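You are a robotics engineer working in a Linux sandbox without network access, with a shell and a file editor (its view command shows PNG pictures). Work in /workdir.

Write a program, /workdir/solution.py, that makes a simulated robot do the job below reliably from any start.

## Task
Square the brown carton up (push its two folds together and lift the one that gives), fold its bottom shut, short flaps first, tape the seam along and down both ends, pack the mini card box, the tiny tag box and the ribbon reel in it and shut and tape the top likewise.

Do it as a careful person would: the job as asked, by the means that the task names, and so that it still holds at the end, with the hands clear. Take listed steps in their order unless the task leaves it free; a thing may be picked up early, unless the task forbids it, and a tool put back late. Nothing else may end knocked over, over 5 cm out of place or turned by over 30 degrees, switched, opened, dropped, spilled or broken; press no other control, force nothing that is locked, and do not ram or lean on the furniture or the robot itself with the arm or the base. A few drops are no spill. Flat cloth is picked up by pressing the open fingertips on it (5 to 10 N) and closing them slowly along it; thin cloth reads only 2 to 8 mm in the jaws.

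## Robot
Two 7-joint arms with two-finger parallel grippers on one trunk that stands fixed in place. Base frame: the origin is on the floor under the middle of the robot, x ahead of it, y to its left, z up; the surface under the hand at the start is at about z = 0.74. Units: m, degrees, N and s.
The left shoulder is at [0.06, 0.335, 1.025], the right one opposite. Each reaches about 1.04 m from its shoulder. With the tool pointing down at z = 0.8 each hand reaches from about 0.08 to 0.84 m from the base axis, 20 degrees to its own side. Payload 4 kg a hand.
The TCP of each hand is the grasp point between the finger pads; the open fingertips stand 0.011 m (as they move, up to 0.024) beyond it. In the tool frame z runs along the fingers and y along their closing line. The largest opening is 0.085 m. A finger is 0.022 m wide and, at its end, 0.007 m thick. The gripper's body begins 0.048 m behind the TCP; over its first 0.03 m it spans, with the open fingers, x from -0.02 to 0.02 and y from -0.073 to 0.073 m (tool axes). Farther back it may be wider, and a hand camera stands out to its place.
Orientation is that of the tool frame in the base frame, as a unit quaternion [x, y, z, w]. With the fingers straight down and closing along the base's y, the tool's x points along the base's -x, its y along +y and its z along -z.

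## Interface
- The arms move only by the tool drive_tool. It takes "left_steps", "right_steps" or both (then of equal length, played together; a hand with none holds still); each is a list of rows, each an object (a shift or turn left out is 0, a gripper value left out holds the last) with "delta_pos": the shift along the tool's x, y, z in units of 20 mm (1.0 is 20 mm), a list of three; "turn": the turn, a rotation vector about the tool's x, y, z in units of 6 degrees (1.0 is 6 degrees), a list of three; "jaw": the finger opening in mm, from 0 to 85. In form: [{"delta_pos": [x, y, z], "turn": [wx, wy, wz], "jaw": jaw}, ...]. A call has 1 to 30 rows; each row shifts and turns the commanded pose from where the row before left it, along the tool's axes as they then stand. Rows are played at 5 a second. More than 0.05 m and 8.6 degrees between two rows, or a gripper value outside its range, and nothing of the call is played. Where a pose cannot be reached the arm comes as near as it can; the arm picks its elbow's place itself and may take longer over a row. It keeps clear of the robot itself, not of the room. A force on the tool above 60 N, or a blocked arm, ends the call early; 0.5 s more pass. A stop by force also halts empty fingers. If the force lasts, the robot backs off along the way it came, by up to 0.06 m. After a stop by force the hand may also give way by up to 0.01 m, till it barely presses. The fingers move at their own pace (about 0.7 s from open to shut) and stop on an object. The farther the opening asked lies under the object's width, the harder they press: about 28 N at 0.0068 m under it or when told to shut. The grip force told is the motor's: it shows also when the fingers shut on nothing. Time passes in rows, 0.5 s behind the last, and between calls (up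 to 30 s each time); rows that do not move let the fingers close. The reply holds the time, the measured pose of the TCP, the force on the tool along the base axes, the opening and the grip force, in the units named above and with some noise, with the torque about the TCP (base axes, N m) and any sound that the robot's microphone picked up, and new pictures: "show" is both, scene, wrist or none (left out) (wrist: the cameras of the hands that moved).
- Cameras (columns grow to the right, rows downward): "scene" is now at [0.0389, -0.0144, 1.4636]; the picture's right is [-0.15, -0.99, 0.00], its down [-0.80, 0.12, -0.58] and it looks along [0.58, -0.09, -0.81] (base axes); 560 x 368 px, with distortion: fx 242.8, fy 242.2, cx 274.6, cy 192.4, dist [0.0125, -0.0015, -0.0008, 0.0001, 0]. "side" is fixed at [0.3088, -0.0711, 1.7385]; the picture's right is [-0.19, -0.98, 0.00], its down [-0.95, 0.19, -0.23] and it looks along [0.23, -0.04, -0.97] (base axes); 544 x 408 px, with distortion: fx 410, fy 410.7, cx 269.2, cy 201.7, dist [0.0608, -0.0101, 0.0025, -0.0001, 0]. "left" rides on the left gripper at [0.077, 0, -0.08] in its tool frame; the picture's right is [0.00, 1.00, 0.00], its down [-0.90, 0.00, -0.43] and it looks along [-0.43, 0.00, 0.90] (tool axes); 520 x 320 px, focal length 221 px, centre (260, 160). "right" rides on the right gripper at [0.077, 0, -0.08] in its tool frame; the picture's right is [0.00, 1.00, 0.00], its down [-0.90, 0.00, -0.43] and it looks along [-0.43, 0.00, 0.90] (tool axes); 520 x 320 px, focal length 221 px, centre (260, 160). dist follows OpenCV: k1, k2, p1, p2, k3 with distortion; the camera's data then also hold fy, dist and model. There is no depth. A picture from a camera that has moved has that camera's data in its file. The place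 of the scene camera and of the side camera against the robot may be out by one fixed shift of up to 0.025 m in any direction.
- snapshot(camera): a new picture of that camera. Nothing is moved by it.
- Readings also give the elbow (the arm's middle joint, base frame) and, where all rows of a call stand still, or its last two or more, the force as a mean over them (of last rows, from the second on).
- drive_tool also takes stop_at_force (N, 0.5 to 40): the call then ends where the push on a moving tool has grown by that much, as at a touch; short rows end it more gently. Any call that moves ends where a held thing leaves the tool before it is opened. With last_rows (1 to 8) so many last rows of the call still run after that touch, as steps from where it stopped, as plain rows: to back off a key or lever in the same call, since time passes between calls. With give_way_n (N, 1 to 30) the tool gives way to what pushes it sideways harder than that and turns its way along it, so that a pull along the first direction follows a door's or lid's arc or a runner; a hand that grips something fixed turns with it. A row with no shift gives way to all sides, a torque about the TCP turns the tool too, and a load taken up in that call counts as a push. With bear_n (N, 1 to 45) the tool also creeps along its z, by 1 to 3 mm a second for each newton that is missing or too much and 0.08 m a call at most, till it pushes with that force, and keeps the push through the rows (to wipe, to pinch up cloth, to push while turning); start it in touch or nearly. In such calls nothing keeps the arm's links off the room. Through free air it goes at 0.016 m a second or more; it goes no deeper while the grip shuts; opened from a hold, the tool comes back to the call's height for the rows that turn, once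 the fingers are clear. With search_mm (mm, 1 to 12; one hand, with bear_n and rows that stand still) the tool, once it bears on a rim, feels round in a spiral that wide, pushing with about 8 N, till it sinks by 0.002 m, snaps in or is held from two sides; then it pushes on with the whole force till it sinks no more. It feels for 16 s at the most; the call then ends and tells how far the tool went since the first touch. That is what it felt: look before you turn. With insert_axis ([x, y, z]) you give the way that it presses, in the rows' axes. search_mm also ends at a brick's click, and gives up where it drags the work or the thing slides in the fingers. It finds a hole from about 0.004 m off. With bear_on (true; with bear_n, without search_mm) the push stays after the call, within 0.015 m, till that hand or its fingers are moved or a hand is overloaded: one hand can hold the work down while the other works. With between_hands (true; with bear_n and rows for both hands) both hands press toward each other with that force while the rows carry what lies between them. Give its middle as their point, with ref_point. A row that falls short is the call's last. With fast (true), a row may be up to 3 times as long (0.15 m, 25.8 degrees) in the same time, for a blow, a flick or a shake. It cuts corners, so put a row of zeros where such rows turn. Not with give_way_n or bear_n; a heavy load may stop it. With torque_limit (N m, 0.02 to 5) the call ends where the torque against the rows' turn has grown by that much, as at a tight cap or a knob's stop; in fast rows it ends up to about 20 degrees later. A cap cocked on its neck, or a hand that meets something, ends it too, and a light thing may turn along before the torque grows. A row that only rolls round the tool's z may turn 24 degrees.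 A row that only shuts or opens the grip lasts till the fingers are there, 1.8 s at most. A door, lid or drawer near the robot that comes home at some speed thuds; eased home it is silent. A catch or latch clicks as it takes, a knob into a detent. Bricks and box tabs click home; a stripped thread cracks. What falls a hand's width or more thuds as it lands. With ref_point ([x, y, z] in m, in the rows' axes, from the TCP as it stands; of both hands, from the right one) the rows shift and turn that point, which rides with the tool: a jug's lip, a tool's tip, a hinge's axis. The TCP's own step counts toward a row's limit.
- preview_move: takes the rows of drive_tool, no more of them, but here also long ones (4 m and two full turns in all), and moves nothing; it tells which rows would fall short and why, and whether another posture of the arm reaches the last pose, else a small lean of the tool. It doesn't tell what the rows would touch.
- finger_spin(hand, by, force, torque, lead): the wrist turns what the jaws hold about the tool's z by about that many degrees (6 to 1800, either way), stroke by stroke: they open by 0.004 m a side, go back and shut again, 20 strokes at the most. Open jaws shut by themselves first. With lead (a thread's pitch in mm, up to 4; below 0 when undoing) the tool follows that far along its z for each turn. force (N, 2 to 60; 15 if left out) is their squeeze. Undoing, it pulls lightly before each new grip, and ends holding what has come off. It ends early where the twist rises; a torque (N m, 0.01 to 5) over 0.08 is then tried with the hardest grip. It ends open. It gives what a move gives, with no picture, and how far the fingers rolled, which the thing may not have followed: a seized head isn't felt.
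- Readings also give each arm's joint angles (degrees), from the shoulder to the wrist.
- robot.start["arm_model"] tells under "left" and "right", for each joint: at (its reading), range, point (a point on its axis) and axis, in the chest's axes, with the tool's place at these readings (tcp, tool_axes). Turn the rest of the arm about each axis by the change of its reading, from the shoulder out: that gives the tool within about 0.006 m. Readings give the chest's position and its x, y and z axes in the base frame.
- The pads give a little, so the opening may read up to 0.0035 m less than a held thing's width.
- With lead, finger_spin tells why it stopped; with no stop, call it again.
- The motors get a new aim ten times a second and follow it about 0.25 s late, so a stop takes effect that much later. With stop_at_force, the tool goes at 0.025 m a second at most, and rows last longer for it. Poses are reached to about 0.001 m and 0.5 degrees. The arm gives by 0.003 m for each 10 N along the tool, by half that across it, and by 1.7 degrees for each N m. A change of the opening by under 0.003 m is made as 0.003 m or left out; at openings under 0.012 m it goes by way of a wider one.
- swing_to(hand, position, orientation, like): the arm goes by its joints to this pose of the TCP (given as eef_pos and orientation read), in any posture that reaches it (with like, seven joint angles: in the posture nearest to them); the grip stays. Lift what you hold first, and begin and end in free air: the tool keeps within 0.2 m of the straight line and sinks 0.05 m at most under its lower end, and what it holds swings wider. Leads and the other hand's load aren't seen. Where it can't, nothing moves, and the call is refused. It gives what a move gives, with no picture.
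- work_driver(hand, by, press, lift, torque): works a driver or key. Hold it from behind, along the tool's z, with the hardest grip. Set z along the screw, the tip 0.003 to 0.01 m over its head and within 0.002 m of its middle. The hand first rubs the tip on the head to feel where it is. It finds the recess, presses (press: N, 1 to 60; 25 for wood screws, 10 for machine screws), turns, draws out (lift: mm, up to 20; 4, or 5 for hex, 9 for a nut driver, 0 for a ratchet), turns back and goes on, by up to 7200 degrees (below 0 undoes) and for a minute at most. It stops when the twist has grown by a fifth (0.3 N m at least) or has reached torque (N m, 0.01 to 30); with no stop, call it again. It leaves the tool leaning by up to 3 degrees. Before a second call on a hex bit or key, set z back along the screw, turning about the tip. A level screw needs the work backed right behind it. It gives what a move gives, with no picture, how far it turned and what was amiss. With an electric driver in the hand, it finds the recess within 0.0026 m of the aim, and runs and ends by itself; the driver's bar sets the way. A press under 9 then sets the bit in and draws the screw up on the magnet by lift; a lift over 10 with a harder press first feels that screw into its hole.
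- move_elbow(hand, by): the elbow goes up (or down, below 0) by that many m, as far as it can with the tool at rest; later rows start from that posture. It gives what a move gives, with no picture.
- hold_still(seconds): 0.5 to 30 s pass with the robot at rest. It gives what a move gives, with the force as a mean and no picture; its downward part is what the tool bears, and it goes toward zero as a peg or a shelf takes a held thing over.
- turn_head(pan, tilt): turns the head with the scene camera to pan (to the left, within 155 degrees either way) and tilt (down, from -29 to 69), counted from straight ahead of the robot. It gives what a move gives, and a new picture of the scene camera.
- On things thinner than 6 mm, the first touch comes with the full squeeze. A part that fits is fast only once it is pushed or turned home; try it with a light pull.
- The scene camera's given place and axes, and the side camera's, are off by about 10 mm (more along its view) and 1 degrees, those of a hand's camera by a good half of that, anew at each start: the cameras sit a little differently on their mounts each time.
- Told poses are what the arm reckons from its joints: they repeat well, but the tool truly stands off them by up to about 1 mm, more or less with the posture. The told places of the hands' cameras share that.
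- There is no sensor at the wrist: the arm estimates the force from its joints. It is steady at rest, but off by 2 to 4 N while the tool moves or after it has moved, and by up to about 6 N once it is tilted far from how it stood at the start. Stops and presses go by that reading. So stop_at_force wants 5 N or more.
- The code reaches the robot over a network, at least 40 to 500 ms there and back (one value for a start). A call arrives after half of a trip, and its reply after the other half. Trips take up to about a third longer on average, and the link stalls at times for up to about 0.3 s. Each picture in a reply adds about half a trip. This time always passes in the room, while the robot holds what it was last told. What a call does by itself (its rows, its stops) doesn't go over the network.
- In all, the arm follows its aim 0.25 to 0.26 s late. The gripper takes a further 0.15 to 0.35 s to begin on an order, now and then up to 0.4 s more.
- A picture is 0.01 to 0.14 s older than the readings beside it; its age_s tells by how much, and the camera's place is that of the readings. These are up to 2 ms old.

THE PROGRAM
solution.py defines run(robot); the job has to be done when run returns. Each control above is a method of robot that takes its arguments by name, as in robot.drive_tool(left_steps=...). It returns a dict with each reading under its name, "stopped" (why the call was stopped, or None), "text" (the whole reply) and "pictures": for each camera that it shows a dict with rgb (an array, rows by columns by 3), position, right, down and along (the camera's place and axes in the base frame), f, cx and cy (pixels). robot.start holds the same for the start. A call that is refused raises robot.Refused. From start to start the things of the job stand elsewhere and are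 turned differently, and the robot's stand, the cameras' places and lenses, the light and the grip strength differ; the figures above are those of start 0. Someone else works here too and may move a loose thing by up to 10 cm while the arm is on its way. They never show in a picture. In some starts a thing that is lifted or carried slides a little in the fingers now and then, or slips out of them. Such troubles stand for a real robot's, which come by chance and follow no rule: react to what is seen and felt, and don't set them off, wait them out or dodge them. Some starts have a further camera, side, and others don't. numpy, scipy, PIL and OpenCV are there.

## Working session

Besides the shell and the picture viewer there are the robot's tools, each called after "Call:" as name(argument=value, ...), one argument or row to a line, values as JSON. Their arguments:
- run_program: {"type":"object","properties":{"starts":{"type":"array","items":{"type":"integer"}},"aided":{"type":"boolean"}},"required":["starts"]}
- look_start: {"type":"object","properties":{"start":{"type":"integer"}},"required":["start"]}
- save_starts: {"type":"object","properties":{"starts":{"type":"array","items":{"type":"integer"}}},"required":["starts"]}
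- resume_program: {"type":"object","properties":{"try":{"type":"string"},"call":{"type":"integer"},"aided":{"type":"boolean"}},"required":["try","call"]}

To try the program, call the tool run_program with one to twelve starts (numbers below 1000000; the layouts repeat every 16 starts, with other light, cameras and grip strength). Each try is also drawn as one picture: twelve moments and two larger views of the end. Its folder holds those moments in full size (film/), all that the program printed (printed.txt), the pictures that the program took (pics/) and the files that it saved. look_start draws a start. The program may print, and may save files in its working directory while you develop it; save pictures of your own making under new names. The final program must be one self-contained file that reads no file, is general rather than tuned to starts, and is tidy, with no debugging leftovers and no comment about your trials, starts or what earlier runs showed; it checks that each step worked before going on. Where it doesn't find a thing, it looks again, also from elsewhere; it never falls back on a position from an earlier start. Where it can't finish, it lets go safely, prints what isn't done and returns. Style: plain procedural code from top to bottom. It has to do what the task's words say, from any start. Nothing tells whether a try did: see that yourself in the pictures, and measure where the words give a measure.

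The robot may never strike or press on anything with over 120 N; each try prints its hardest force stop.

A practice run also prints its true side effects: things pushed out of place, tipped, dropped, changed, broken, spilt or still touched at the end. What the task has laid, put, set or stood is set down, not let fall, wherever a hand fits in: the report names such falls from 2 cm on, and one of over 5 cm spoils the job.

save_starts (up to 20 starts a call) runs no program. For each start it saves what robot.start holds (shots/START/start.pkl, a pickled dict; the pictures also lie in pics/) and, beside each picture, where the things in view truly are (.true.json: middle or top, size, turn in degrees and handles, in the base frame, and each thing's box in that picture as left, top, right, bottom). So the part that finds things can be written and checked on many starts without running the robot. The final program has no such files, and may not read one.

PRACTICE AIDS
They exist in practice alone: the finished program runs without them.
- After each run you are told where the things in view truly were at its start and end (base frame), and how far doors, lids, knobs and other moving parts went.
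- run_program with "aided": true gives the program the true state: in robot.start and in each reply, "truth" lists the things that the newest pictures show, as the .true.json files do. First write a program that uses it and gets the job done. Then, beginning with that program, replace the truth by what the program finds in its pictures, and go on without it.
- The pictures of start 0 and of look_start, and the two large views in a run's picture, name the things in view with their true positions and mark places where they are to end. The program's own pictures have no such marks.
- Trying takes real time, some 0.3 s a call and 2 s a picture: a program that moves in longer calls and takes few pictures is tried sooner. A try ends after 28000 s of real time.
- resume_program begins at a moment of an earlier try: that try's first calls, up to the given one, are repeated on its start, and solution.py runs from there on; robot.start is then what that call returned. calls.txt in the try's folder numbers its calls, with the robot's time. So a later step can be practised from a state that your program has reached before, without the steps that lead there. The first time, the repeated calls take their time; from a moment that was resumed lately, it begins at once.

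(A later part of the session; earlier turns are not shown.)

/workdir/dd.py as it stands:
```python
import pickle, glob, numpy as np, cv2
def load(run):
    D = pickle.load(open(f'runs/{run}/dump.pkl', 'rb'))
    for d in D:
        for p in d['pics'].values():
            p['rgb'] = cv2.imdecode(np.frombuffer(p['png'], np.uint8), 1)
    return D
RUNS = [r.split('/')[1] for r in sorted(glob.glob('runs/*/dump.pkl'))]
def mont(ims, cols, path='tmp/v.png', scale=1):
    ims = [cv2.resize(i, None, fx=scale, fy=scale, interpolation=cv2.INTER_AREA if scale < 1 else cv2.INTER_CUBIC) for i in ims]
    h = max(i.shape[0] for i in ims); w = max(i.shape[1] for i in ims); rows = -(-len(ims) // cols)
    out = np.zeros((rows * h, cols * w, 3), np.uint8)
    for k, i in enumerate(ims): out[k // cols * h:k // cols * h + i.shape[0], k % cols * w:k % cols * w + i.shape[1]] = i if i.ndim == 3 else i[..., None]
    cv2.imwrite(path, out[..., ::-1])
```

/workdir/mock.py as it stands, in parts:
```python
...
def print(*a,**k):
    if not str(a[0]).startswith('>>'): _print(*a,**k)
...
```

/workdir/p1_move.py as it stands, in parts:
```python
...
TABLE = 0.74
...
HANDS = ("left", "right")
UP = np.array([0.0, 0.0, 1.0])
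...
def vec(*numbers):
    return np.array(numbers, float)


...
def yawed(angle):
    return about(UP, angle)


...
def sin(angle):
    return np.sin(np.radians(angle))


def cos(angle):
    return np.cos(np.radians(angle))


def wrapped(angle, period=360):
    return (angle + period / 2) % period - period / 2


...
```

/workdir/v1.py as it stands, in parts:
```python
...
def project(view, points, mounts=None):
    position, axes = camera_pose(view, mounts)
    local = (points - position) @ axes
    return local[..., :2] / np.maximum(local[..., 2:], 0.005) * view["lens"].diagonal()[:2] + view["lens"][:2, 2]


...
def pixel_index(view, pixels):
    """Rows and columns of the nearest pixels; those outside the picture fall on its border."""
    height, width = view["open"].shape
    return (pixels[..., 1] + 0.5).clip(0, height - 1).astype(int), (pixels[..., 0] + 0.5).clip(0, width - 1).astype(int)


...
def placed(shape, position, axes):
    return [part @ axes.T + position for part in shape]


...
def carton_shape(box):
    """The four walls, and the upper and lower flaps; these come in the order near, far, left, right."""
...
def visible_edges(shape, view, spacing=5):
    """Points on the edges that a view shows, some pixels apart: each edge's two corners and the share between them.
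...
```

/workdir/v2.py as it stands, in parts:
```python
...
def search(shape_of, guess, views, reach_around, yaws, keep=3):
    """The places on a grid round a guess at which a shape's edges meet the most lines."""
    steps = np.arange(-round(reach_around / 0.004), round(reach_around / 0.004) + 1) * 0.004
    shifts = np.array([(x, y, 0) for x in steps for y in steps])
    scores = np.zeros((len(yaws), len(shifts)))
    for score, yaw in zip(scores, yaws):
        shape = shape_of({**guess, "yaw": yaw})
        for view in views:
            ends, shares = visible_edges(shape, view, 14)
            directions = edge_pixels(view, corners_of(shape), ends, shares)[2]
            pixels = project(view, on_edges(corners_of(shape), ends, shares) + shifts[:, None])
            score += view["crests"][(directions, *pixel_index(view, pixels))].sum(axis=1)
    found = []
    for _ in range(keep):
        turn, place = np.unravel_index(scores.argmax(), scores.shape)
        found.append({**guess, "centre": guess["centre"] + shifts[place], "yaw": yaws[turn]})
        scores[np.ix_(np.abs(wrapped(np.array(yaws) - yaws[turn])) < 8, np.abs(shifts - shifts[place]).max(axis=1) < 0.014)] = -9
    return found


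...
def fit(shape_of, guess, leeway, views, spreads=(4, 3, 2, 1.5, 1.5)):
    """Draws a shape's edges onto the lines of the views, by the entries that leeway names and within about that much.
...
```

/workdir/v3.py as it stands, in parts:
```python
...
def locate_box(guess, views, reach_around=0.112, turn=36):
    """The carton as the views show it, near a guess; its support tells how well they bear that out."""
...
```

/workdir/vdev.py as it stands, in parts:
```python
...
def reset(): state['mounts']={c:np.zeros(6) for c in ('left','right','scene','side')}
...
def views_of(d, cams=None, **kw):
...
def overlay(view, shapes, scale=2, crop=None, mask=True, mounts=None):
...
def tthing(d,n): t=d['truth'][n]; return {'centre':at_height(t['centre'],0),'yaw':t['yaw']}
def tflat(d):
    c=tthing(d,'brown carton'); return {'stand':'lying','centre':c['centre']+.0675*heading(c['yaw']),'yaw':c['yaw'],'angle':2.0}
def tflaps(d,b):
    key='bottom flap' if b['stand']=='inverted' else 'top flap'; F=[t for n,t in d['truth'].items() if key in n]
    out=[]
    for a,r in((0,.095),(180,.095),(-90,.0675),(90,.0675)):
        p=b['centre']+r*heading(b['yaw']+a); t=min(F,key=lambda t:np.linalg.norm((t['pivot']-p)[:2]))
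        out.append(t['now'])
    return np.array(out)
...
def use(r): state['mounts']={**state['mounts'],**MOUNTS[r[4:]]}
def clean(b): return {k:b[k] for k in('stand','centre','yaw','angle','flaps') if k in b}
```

```bash
cd /workdir; python3 - <<'E'
exec(open('vdev.py').read())
r='043_start101'; D=load(r); use(r); ims=[]
for k in (12,24):
    d=D[k]; v=views_of(d)[1]; t=clean(d['true']); t['flaps']=tflaps(d,t); print(d['true'])
    f=locate_box(t,[v])
    ims+=[overlay(v,[carton_shape(t)],3.2,(150,0,370,200),False),overlay(v,[carton_shape(f)],3.2,(150,0,370,200),False)]
    so=lambda b: placed(carton_shape(b),b['dz']*UP,np.eye(3))
    g=fit(so,dict(f,dz=0.),{'centre':(.005,.005,0),'yaw':3,'angle':2,'flaps':3,'dz':.005},[v]); print(g['dz'],g['centre']-t['centre'],g['flaps'])
    print({n[13:]:x['centre'] for n,x in d['truth'].items() if n.startswith('brown') and 'centre' in x})
mont(ims,2)
E
```

```text
{'stand': 'inverted', 'centre': array([ 0.516, -0.197,  0.   ]), 'yaw': 204.0, 'angle': 83.5, 'flaps': (0, 0, 0, 0), 'z': np.float64(0.853633187081608), 'roll': np.float64(-90.30540718727956)}
0.0005948637638659661 [ 0.0002 -0.0032  0.    ] [ 0.7111  0.5207 -2.2223  2.1169]
{'': [0.495, -0.131, 0.854], 'back bottom flap': [0.537, -0.264, 0.934], 'back wall': [0.537, -0.264, 0.854], 'front bottom flap': [0.495, -0.132, 0.934], 'left bottom flap': [0.604, -0.158, 0.93], 'back top flap': [0.537, -0.264, 0.774], 'left wall': [0.604, -0.158, 0.854], 'front top flap': [0.495, -0.132, 0.774], 'left top flap': [0.604, -0.158, 0.778], 'right bottom flap': [0.427, -0.237, 0.93], 'right wall': [0.427, -0.237, 0.854], 'right top flap': [0.427, -0.237, 0.778]}
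{'stand': 'upright', 'centre': array([ 0.4964, -0.2022,  0.    ]), 'yaw': 203.0, 'angle': 91.2, 'flaps': (0, 0, 0, 0), 'z': np.float64(0.787786355323908), 'roll': np.float64(89.34923546844351)}
0.001464779347824657 [-0.0007 -0.0028  0.    ] [ 2.1727  0.4427 -2.1887  3.939 ]
{'': [0.468, -0.139, 0.787], 'back bottom flap': [0.51, -0.235, 0.742], 'back wall': [0.524, -0.266, 0.787], 'front bottom flap': [0.481, -0.171, 0.742], 'left bottom flap': [0.438, -0.227, 0.746], 'back top flap': [0.523, -0.266, 0.867], 'left wall': [0.406, -0.241, 0.787], 'front top flap': [0.468, -0.139, 0.867], 'left top flap': [0.406, -0.241, 0.864], 'right bottom flap': [0.553, -0.179, 0.746], 'right wall': [0.585, -0.166, 0.787], 'right top flap': [0.585, -0.165, 0.864]}
```

View /workdir/tmp/v.png

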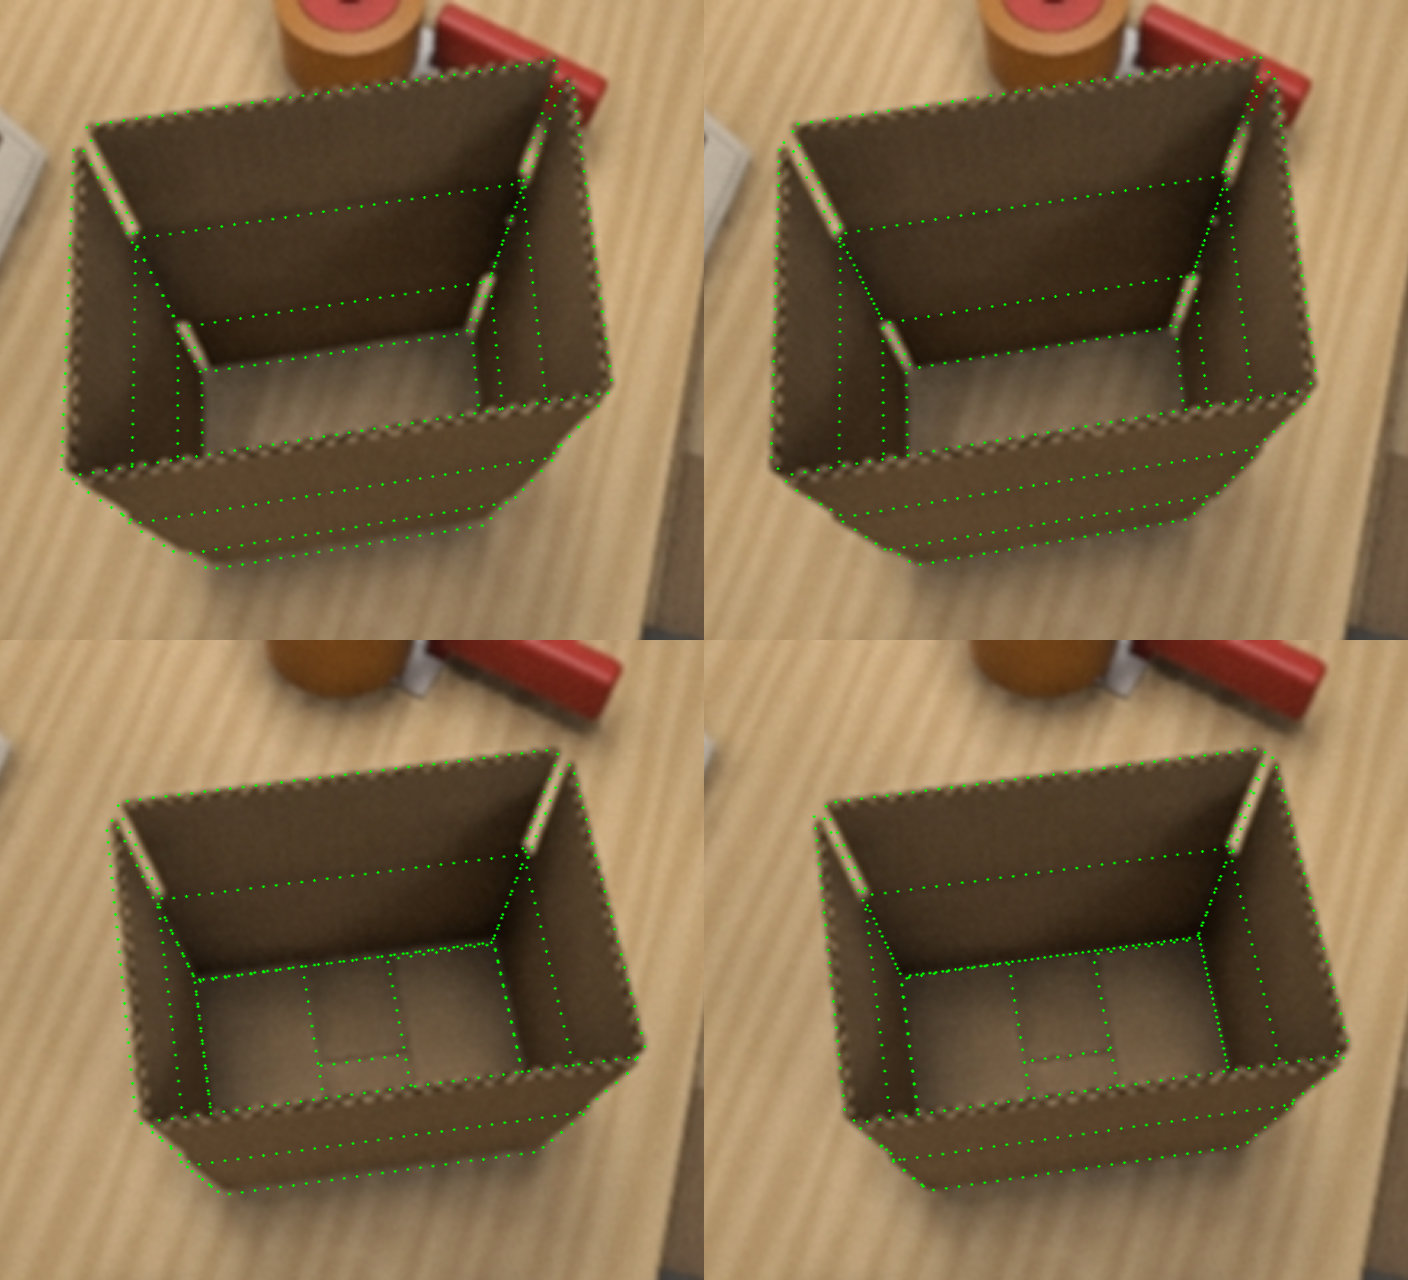

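Call:
save_starts(
  starts=[200,201,202,203,204,205,206,207,208,209,210,211,212,213,214,215,216,217,218,219],
)

```text
shots/200: start.pkl, pics/000_scene.true.json, pics/000_right.true.json, pics/000_left.true.json, pics/000_side.true.json
shots/201: start.pkl, pics/000_scene.true.json, pics/000_right.true.json, pics/000_left.true.json, pics/000_side.true.json
shots/202: start.pkl, pics/000_scene.true.json, pics/000_right.true.json, pics/000_left.true.json, pics/000_side.true.json
shots/203: start.pkl, pics/000_scene.true.json, pics/000_right.true.json, pics/000_left.true.json, pics/000_side.true.json
shots/204: start.pkl, pics/000_scene.true.json, pics/000_right.true.json, pics/000_left.true.json, pics/000_side.true.json
shots/205: start.pkl, pics/000_scene.true.json, pics/000_right.true.json, pics/000_left.true.json, pics/000_side.true.json
shots/206: start.pkl, pics/000_scene.true.json, pics/000_right.true.json, pics/000_left.true.json, pics/000_side.true.json
shots/207: start.pkl, pics/000_scene.true.json, pics/000_right.true.json, pics/000_left.true.json, pics/000_side.true.json
shots/208: start.pkl, pics/000_scene.true.json, pics/000_right.true.json, pics/000_left.true.json, pics/000_side.true.json
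shots/209: start.pkl, pics/000_scene.true.json, pics/000_right.true.json, pics/000_left.true.json, pics/000_side.true.json
shots/210: start.pkl, pics/000_scene.true.json, pics/000_right.true.json, pics/000_left.true.json, pics/000_side.true.json
shots/211: start.pkl, pics/000_scene.true.json, pics/000_right.true.json, pics/000_left.true.json, pics/000_side.true.json
shots/212: start.pkl, pics/000_scene.true.json, pics/000_right.true.json, pics/000_left.true.json, pics/000_side.true.json
shots/213: start.pkl, pics/000_scene.true.json, pics/000_right.true.json, pics/000_left.true.json, pics/000_side.true.json
shots/214: start.pkl, pics/000_scene.true.json, pics/000_right.true.json, pics/000_left.true.json, pics/000_side.true.json
shots/215: start.pkl, pics/000_scene.true.json, pics/000_right.true.json, pics/000_left.true.json, pics/000_side.true.json
shots/216: start.pkl, pics/000_scene.true.json, pics/000_right.true.json, pics/000_left.true.json, pics/000_side.true.json
shots/217: start.pkl, pics/000_scene.true.json, pics/000_right.true.json, pics/000_left.true.json, pics/000_side.true.json
shots/218: start.pkl, pics/000_scene.true.json, pics/000_right.true.json, pics/000_left.true.json, pics/000_side.true.json
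shots/219: start.pkl, pics/000_scene.true.json, pics/000_right.true.json, pics/000_left.true.json, pics/000_side.true.json
```

```bash
cd /workdir
ls shots | tr '\n' ' '; python3 - <<'E'
import pickle
from dd import mont
ims=[pickle.load(open(f'shots/{s}/start.pkl','rb'))['pictures']['scene']['rgb'][40:340,80:480] for s in range(200,220)]
mont(ims,4,scale=.9)
E
```

```text
0 1 10 11 12 13 14 15 2 200 201 202 203 204 205 206 207 208 209 210 211 212 213 214 215 216 217 218 219 3 4 5 6 7 8 9 
```

View /workdir/tmp/v.png

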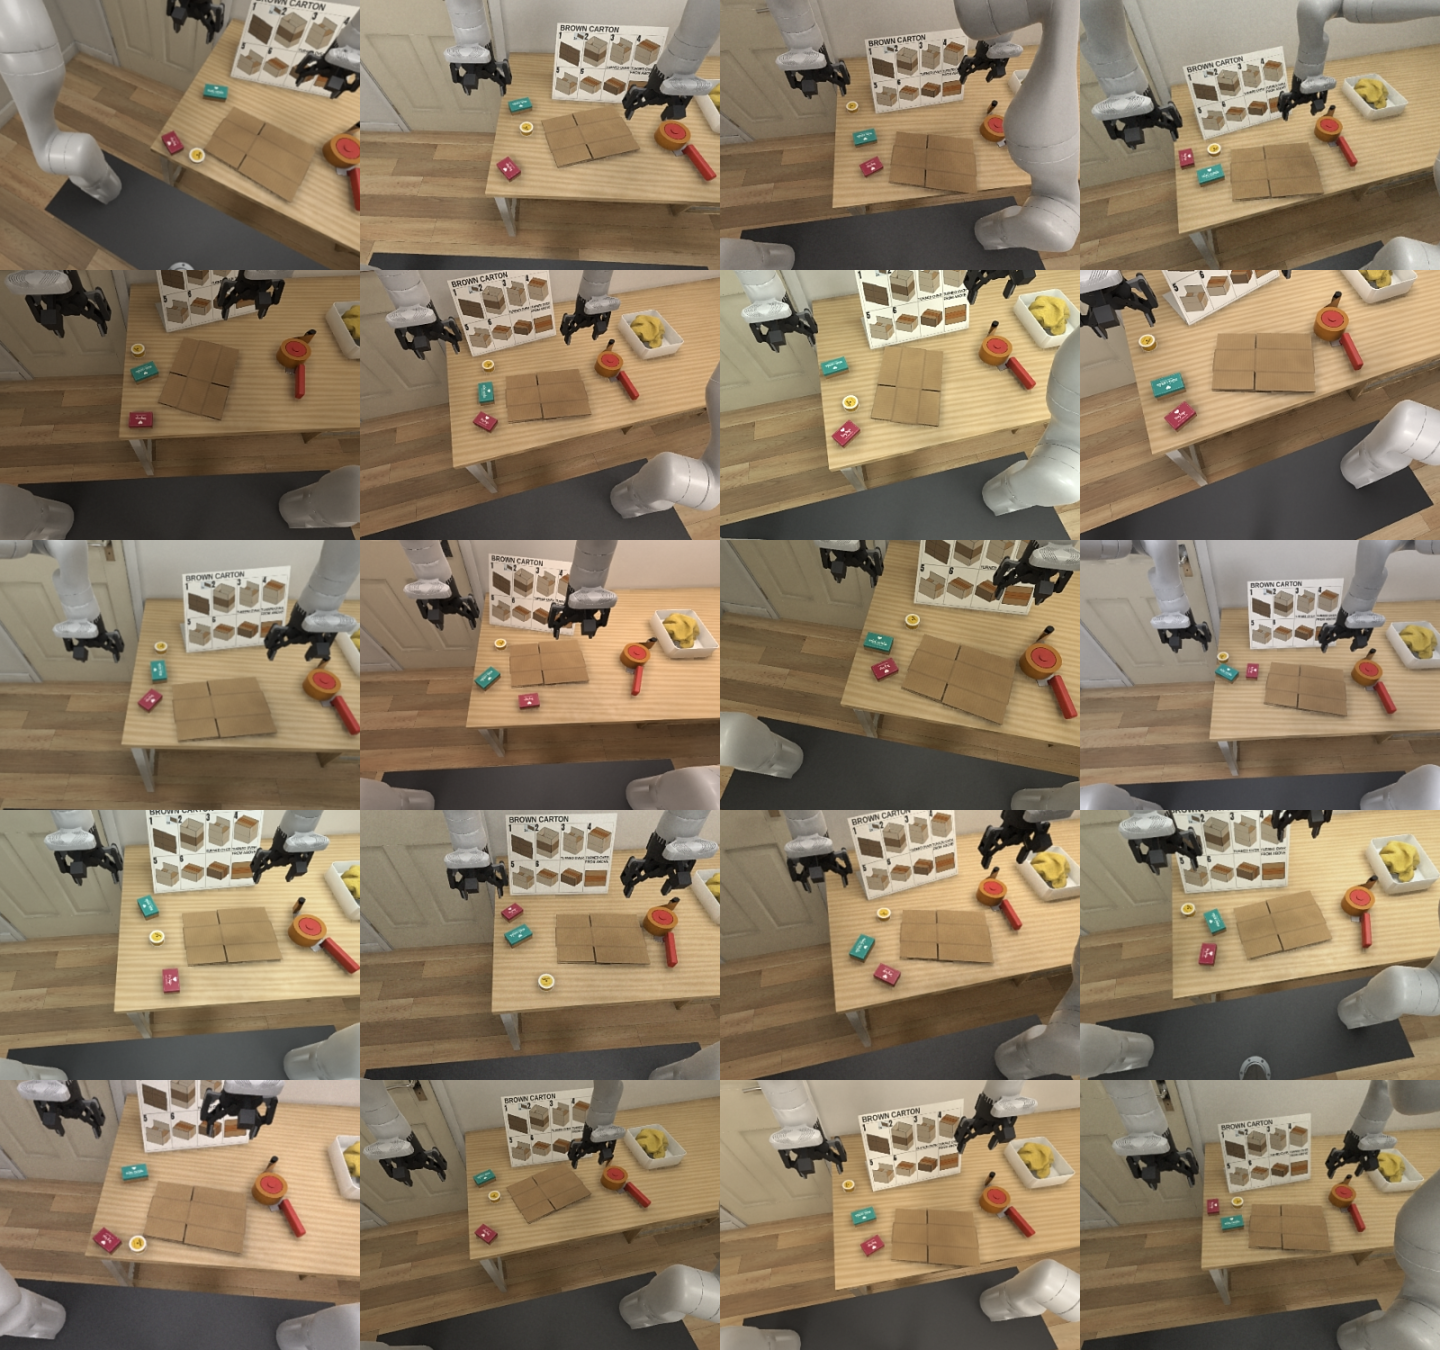

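```bash
cd /workdir; cat >> vdev.py <<'E'
def shot(s):
    st=pickle.load(open(f'shots/{s}/start.pkl','rb')); T={}
    for c in ('left','right','side','scene'):
        try: T.update({t['name']:t for t in json.load(open(f'shots/{s}/pics/000_{c}.true.json'))['things']})
        except FileNotFoundError: pass
    return {'tag':'start','pics':st['pictures'],'truth':T,'joints':{h:vec(*st[h+'_joint angles']) for h in HANDS},
      'hands':{h:(vec(*st[h+'_eef_pos']),Rotation.from_quat(st[h+'_orientation']).as_matrix(),85.3) for h in HANDS}}
SHOTS=list(range(16))+list(range(200,220))
SURVEYS=['030_start0','030_start10','030_start12']+['038_start%d'%s for s in(101,102,103,104,105,110,115)]+['043_start106']
def survey_dump(s): return shot(s) if isinstance(s,int) else [d for d in load(s) if d['tag']=='survey'][0]
E
python3 - <<'E'
s=open('v2.py').read()
s=s.replace('''            ends, shares = visible_edges(shape, view, 14)
''','''            ends, shares = visible_edges(shape, view)
            stride = 1 + len(ends) // 130
            ends, shares = ends[::stride], shares[::stride]
''').replace('''            score += view["crests"][(directions, *pixel_index(view, pixels))].sum(axis=1)''','''            score += stride * view["crests"][(directions, *pixel_index(view, pixels))].sum(axis=1)''')
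s=s.replace('''        found.append({**guess, "centre": guess["centre"] + shifts[place], "yaw": yaws[turn]})''','''        found.append({**guess, "centre": guess["centre"] + shifts[place], "yaw": yaws[turn], "score": scores[turn, place]})''')
open('v2.py','w').write(s)
E
cat > t4.py <<'E'
exec(open('vdev.py').read())
from multiprocessing import Pool
cv2.setNumThreads(1)
def one(s):
    reset(); d=survey_dump(s); v=views_of(d,('scene',)); t=tflat(d); t0=time.time()
    C=search(carton_shape,{'stand':'lying','centre':vec(.5,-.15,0),'yaw':0,'angle':2.},v,.24,np.arange(-180,180,4),5)
    return '%s %.0fs '%(str(s)[-3:],time.time()-t0)+' '.join('%.0f(%.0f,%.0f)'%(c['score'],np.linalg.norm(c['centre']-t['centre'])*1000,wrapped(c['yaw']-t['yaw'])) for c in C)
for s in Pool(2).imap(one,SHOTS+SURVEYS): print(s,flush=True)
E
export OMP_NUM_THREADS=1 OPENBLAS_NUM_THREADS=1; python3 t4.py | cut -c1-60 | paste - - 
```

```text
0 8s 44(39,-1) 31(39,179) 26(124,179) 23(124,-1) 22(126,3)	1 7s 49(16,-1) 36(16,179) 32(118,179) 29(236,175) 27(60,-1)
2 7s 29(12,2) 28(217,10) 24(216,-166) 22(191,-178) 21(15,178	3 10s 37(19,-1) 28(275,-77) 28(49,179) 27(275,103) 27(224,-1
4 7s 45(15,2) 32(317,90) 32(15,-178) 30(124,-178) 29(66,-178	5 10s 53(31,0) 36(363,96) 36(33,-176) 33(310,96) 32(311,-84)
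6 8s 37(22,2) 28(21,-178) 28(51,-178) 26(268,106) 26(337,106	7 9s 39(18,1) 28(18,-179) 25(187,-3) 25(118,-179) 25(232,-99
8 9s 38(36,1) 33(157,-171) 33(161,5) 32(118,5) 29(70,5)	9 9s 58(24,2) 42(24,-178) 34(158,-178) 33(34,-178) 30(159,2)
10 9s 40(17,1) 30(11,-179) 26(290,-75) 25(241,-163) 24(126,-	11 11s 36(31,0) 33(124,-180) 27(120,0) 27(213,-168) 23(31,-1
12 12s 51(14,0) 36(157,-180) 31(10,-180) 31(66,0) 27(166,0)	13 8s 41(10,-2) 32(42,-178) 28(322,98) 28(237,98) 28(18,-178
14 9s 43(29,1) 36(146,-179) 32(201,-159) 30(150,1) 30(129,1)	15 8s 34(15,0) 25(123,-176) 25(209,-176) 24(12,-180) 24(310,
200 9s 47(22,1) 43(23,-179) 32(56,-179) 30(129,1) 29(32,-179	201 9s 42(10,-2) 34(12,-178) 28(134,-2) 28(53,-178) 26(142,1
202 15s 35(9,1) 25(13,-179) 23(66,-179) 22(329,101) 22(123,-	203 10s 42(11,0) 35(132,-180) 33(10,-180) 29(205,-172) 26(30
204 8s 60(2,0) 41(2,-180) 38(137,-180) 37(54,-180) 34(142,0)	205 11s 28(20,2) 26(235,98) 25(335,98) 24(93,-2) 23(292,98)
206 9s 51(15,1) 36(150,-179) 36(65,1) 34(154,1) 33(14,-179)	207 11s 54(30,0) 34(30,-180) 33(55,-180) 33(152,-176) 30(125
208 11s 46(13,-1) 33(17,-177) 31(130,-177) 27(144,-1) 27(143	209 15s 30(24,-1) 24(259,-1) 24(65,179) 22(256,179) 22(24,17
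210 11s 50(7,2) 39(7,-178) 33(135,-178) 31(57,-178) 29(187,-	211 8s 38(25,-1) 29(249,103) 27(25,-177) 26(218,15) 25(39,-1
212 9s 32(20,-2) 31(290,90) 28(149,90) 27(290,-90) 27(326,90	213 9s 44(21,0) 30(284,96) 30(17,-180) 28(262,8) 28(282,-84)
214 8s 45(34,-2) 32(34,-178) 32(273,-74) 31(20,178) 29(272,1	215 7s 37(33,1) 30(29,-179) 29(149,-179) 25(252,-3) 24(248,1
216 10s 41(27,1) 40(27,-179) 30(82,-179) 27(108,-179) 27(55,	217 11s 42(15,2) 33(16,-178) 27(39,-178) 24(154,-178) 23(30,
218 12s 37(13,1) 26(227,-163) 25(41,-179) 23(13,-179) 23(265	219 10s 31(25,0) 28(110,-180) 28(232,-168) 25(236,12) 22(106
rt0 6s 42(40,-1) 35(40,179) 24(120,179) 23(126,-177) 23(152,	t10 7s 40(14,1) 26(9,-179) 26(284,105) 25(286,-75) 25(72,-17
t12 12s 42(15,0) 28(66,0) 27(149,-180) 26(12,176) 25(166,-18	101 11s 36(41,0) 29(286,-172) 26(38,-180) 26(317,96) 26(368,
102 11s 30(12,-2) 24(295,106) 24(64,-178) 24(373,106) 23(324	103 7s 47(13,1) 38(9,-179) 29(128,177) 27(149,1) 26(65,1)
104 12s 22(150,9) 21(321,-87) 20(52,89) 20(63,9) 20(316,-87)	105 8s 47(39,-2) 35(35,-178) 32(175,178) 30(56,90) 28(100,2)
110 9s 55(9,1) 42(77,1) 41(138,-179) 34(138,1) 34(8,-179)	115 9s 45(12,-1) 38(12,-177) 37(68,-177) 32(292,103) 32(248,
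106 7s 41(5,1) 31(5,-179) 27(53,-179) 27(135,1) 26(269,105)	
```

```bash
cd /workdir; python3 - <<'E'
exec(open('vdev.py').read())
X,Y=np.meshgrid(np.arange(1.0,.1,-.005),np.arange(.4,-.9,-.005),indexing='ij'); P=np.dstack([X,Y,0*X+TABLE]); ims=[]
for s in ('038_start104','038_start102','030_start12',204,211,206):
    d=survey_dump(s); v=views_of(d,('scene',))[0]; p=project(v,P).astype(np.float32)
    o=cv2.remap(v['rgb'],p[...,0],p[...,1],cv2.INTER_LINEAR); L=np.log(cv2.GaussianBlur(o.astype(np.float32),(0,0),1.5)+4)
    core=(X>.35)&(X<.7)&(Y<.1)&(Y>-.6)&v['open'][pixel_index(v,p)]; b=L.mean(2); warm=L[...,0]-L[...,2]
    sel=core&(b>np.percentile(b[core],55))&(b<np.percentile(b[core],90)); ref=np.median(L[sel],0); R=L-ref
    ims+=[o,(128+R.mean(2)*200).clip(0,255).astype(np.uint8),(128+(R[...,0]-R[...,2])*400).clip(0,255).astype(np.uint8),(128+(R[...,0]-R[...,1])*800).clip(0,255).astype(np.uint8)]
mont(ims,4,scale=1.3)
E
```

```text
(no output)
```

View /workdir/tmp/v.png

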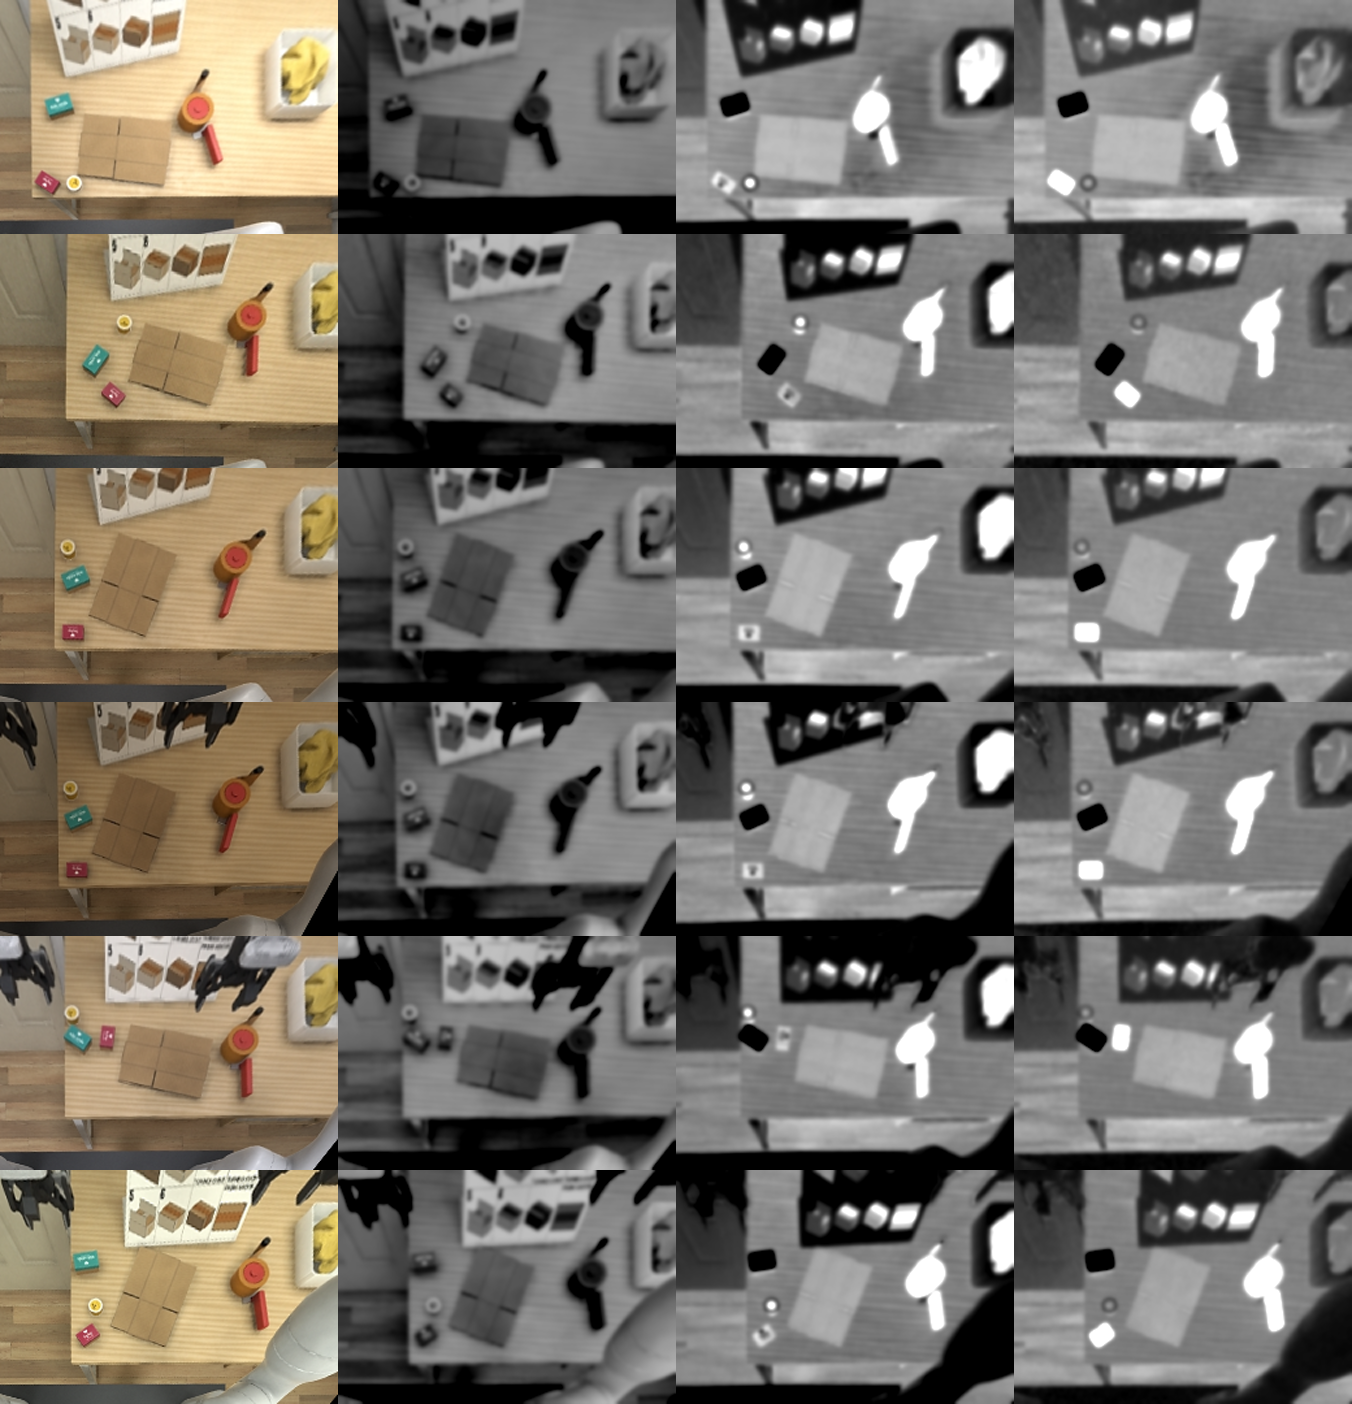

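```bash
cd /workdir; cat > t5.py <<'E'
exec(open('vdev.py').read())
line_maps=lambda rgb:(np.zeros((1,1,1)),)*2
X,Y=np.meshgrid(np.arange(.35,.7,.005),np.arange(-.6,.1,.005),indexing='ij'); P=np.dstack([X,Y,0*X+TABLE]).reshape(-1,3)
def feat(v):
    L=np.log(cv2.GaussianBlur(v['rgb'].astype(np.float32),(0,0),.8)+4); return np.dstack([L.mean(2),L[...,0]-L[...,1],L[...,1]-L[...,2]])
def ref(vs):
    F=np.vstack([feat(v)[i][v['open'][i]] for v in vs for i in [pixel_index(v,project(v,P))]]); b=F[:,0]
    return np.median(F[(b>np.percentile(b,55))&(b<np.percentile(b,90))],0)
S={}
for r in SURVEYS:
    D=load(r); use(r); T=survey_dump(r); V={}
    for d in D:
        if d['tag'] in('survey','calib'):
            for v in views_of(d,('scene','left','right')): V.setdefault(v['camera'],[]).append(v)
    def spots(n,pts): t=tthing(T,n); return np.array([t['centre']+yawed(t['yaw'])@vec(x,y,0)+(TABLE+z)*UP for x,y,z in pts])
    ring=lambda c,r,z:[(c[0]+r*cos(a),c[1]+r*sin(a),z) for a in range(0,360,20)]
    G={'carton':spots('brown carton',[(x,y,.01) for x in(-.05,0,.1,.2) for y in(-.08,0,.08)]),
       'card':spots('mini card box',[(x,y,.032) for x in(-.035,-.02,.02,.035) for y in(-.018,.018)]),'tag':spots('tiny tag box',[(x,y,.028) for x in(-.028,-.02,.02,.028) for y in(-.016,.016)]),
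       'label':spots('ribbon reel',ring((0,0),.012,.026)),'flange':spots('ribbon reel',ring((0,0),.0225,.026)),
       'hub':spots('red tape gun',ring((.037,.0075),.024,.056)),'roll':spots('red tape gun',ring((.037,.0075),.046,.054)),'handle':spots('red tape gun',[(x,-.017,.045) for x in(-.14,-.12,-.1,-.08,-.06)])}
    for c,vs in V.items():
        w=ref(vs); S.setdefault(('table',c=='scene'),[]).append(w)
        for v in vs:
            F=feat(v)-w
            for n,p in G.items():
                i=pixel_index(v,project(v,p))
                if v['open'][i].all(): S.setdefault((n,c=='scene'),[]).append(np.median(F[i],0))
for k in sorted(S): a=np.array(S[k]); print(k,len(a),' '.join('[%.2f %.2f %.2f]'%tuple(np.percentile(a[:,i],(0,50,100))) for i in range(3)))
E
python3 t5.py; python3 dv.py 038_start102; python3 dv.py 038_start102 3 .9 9l 10l 11l 12r 13r 5r;  cp tmp/v.png tmp/v1.png
```

```text
('card', False) 28 [-0.63 -0.47 -0.38] [-1.19 -1.02 -0.81] [-0.24 -0.22 -0.20]
('card', True) 11 [-0.53 -0.43 -0.34] [-1.01 -0.82 -0.61] [-0.23 -0.20 -0.15]
('carton', False) 46 [-0.38 -0.26 -0.12] [0.04 0.06 0.07] [0.04 0.06 0.08]
('carton', True) 11 [-0.34 -0.27 -0.22] [0.05 0.06 0.08] [0.04 0.07 0.09]
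('flange', False) 26 [0.06 0.26 0.36] [-0.13 -0.10 -0.05] [-0.24 -0.19 -0.08]
('flange', True) 11 [-0.17 0.06 0.19] [-0.07 -0.05 -0.02] [-0.08 -0.03 0.01]
('handle', False) 31 [-0.75 -0.47 0.05] [0.10 0.68 0.94] [-0.20 -0.11 -0.03]
('handle', True) 11 [-0.50 -0.43 -0.27] [0.32 0.61 0.65] [-0.20 -0.14 -0.05]
('hub', False) 31 [-0.65 -0.48 -0.16] [0.49 0.76 0.90] [-0.23 -0.15 -0.03]
('hub', True) 11 [-0.58 -0.51 -0.46] [0.67 0.74 0.77] [-0.18 -0.15 -0.07]
('label', False) 27 [-0.50 -0.24 -0.11] [0.03 0.05 0.07] [0.52 0.77 0.93]
('label', True) 11 [-0.25 -0.14 -0.08] [0.00 0.02 0.03] [0.27 0.46 0.61]
('roll', False) 30 [-0.50 -0.31 0.03] [0.14 0.22 0.26] [0.10 0.32 0.57]
('roll', True) 11 [-0.46 -0.36 -0.29] [0.22 0.23 0.28] [0.22 0.29 0.37]
('table', False) 22 [4.85 5.02 5.27] [0.11 0.16 0.27] [0.23 0.30 0.36]
('table', True) 11 [4.79 5.08 5.40] [0.11 0.15 0.20] [0.24 0.29 0.33]
('tag', False) 25 [-0.80 -0.62 -0.53] [0.71 0.79 0.89] [-0.54 -0.51 -0.45]
('tag', True) 11 [-0.79 -0.54 -0.46] [0.55 0.65 0.74] [-0.48 -0.42 -0.34]
0:start#0srls 1:survey#8s 2:calib#10l 3:calib#12l 4:calib#16l 5:calib#19r 6:calib#21r 7:calib#23r 8:box#28sl 9:item#30l 10:item#32l 11:item#34l 12:gun#39r 13:held#51r 14:held#54r 15:held#57r 16:end#64sr
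```

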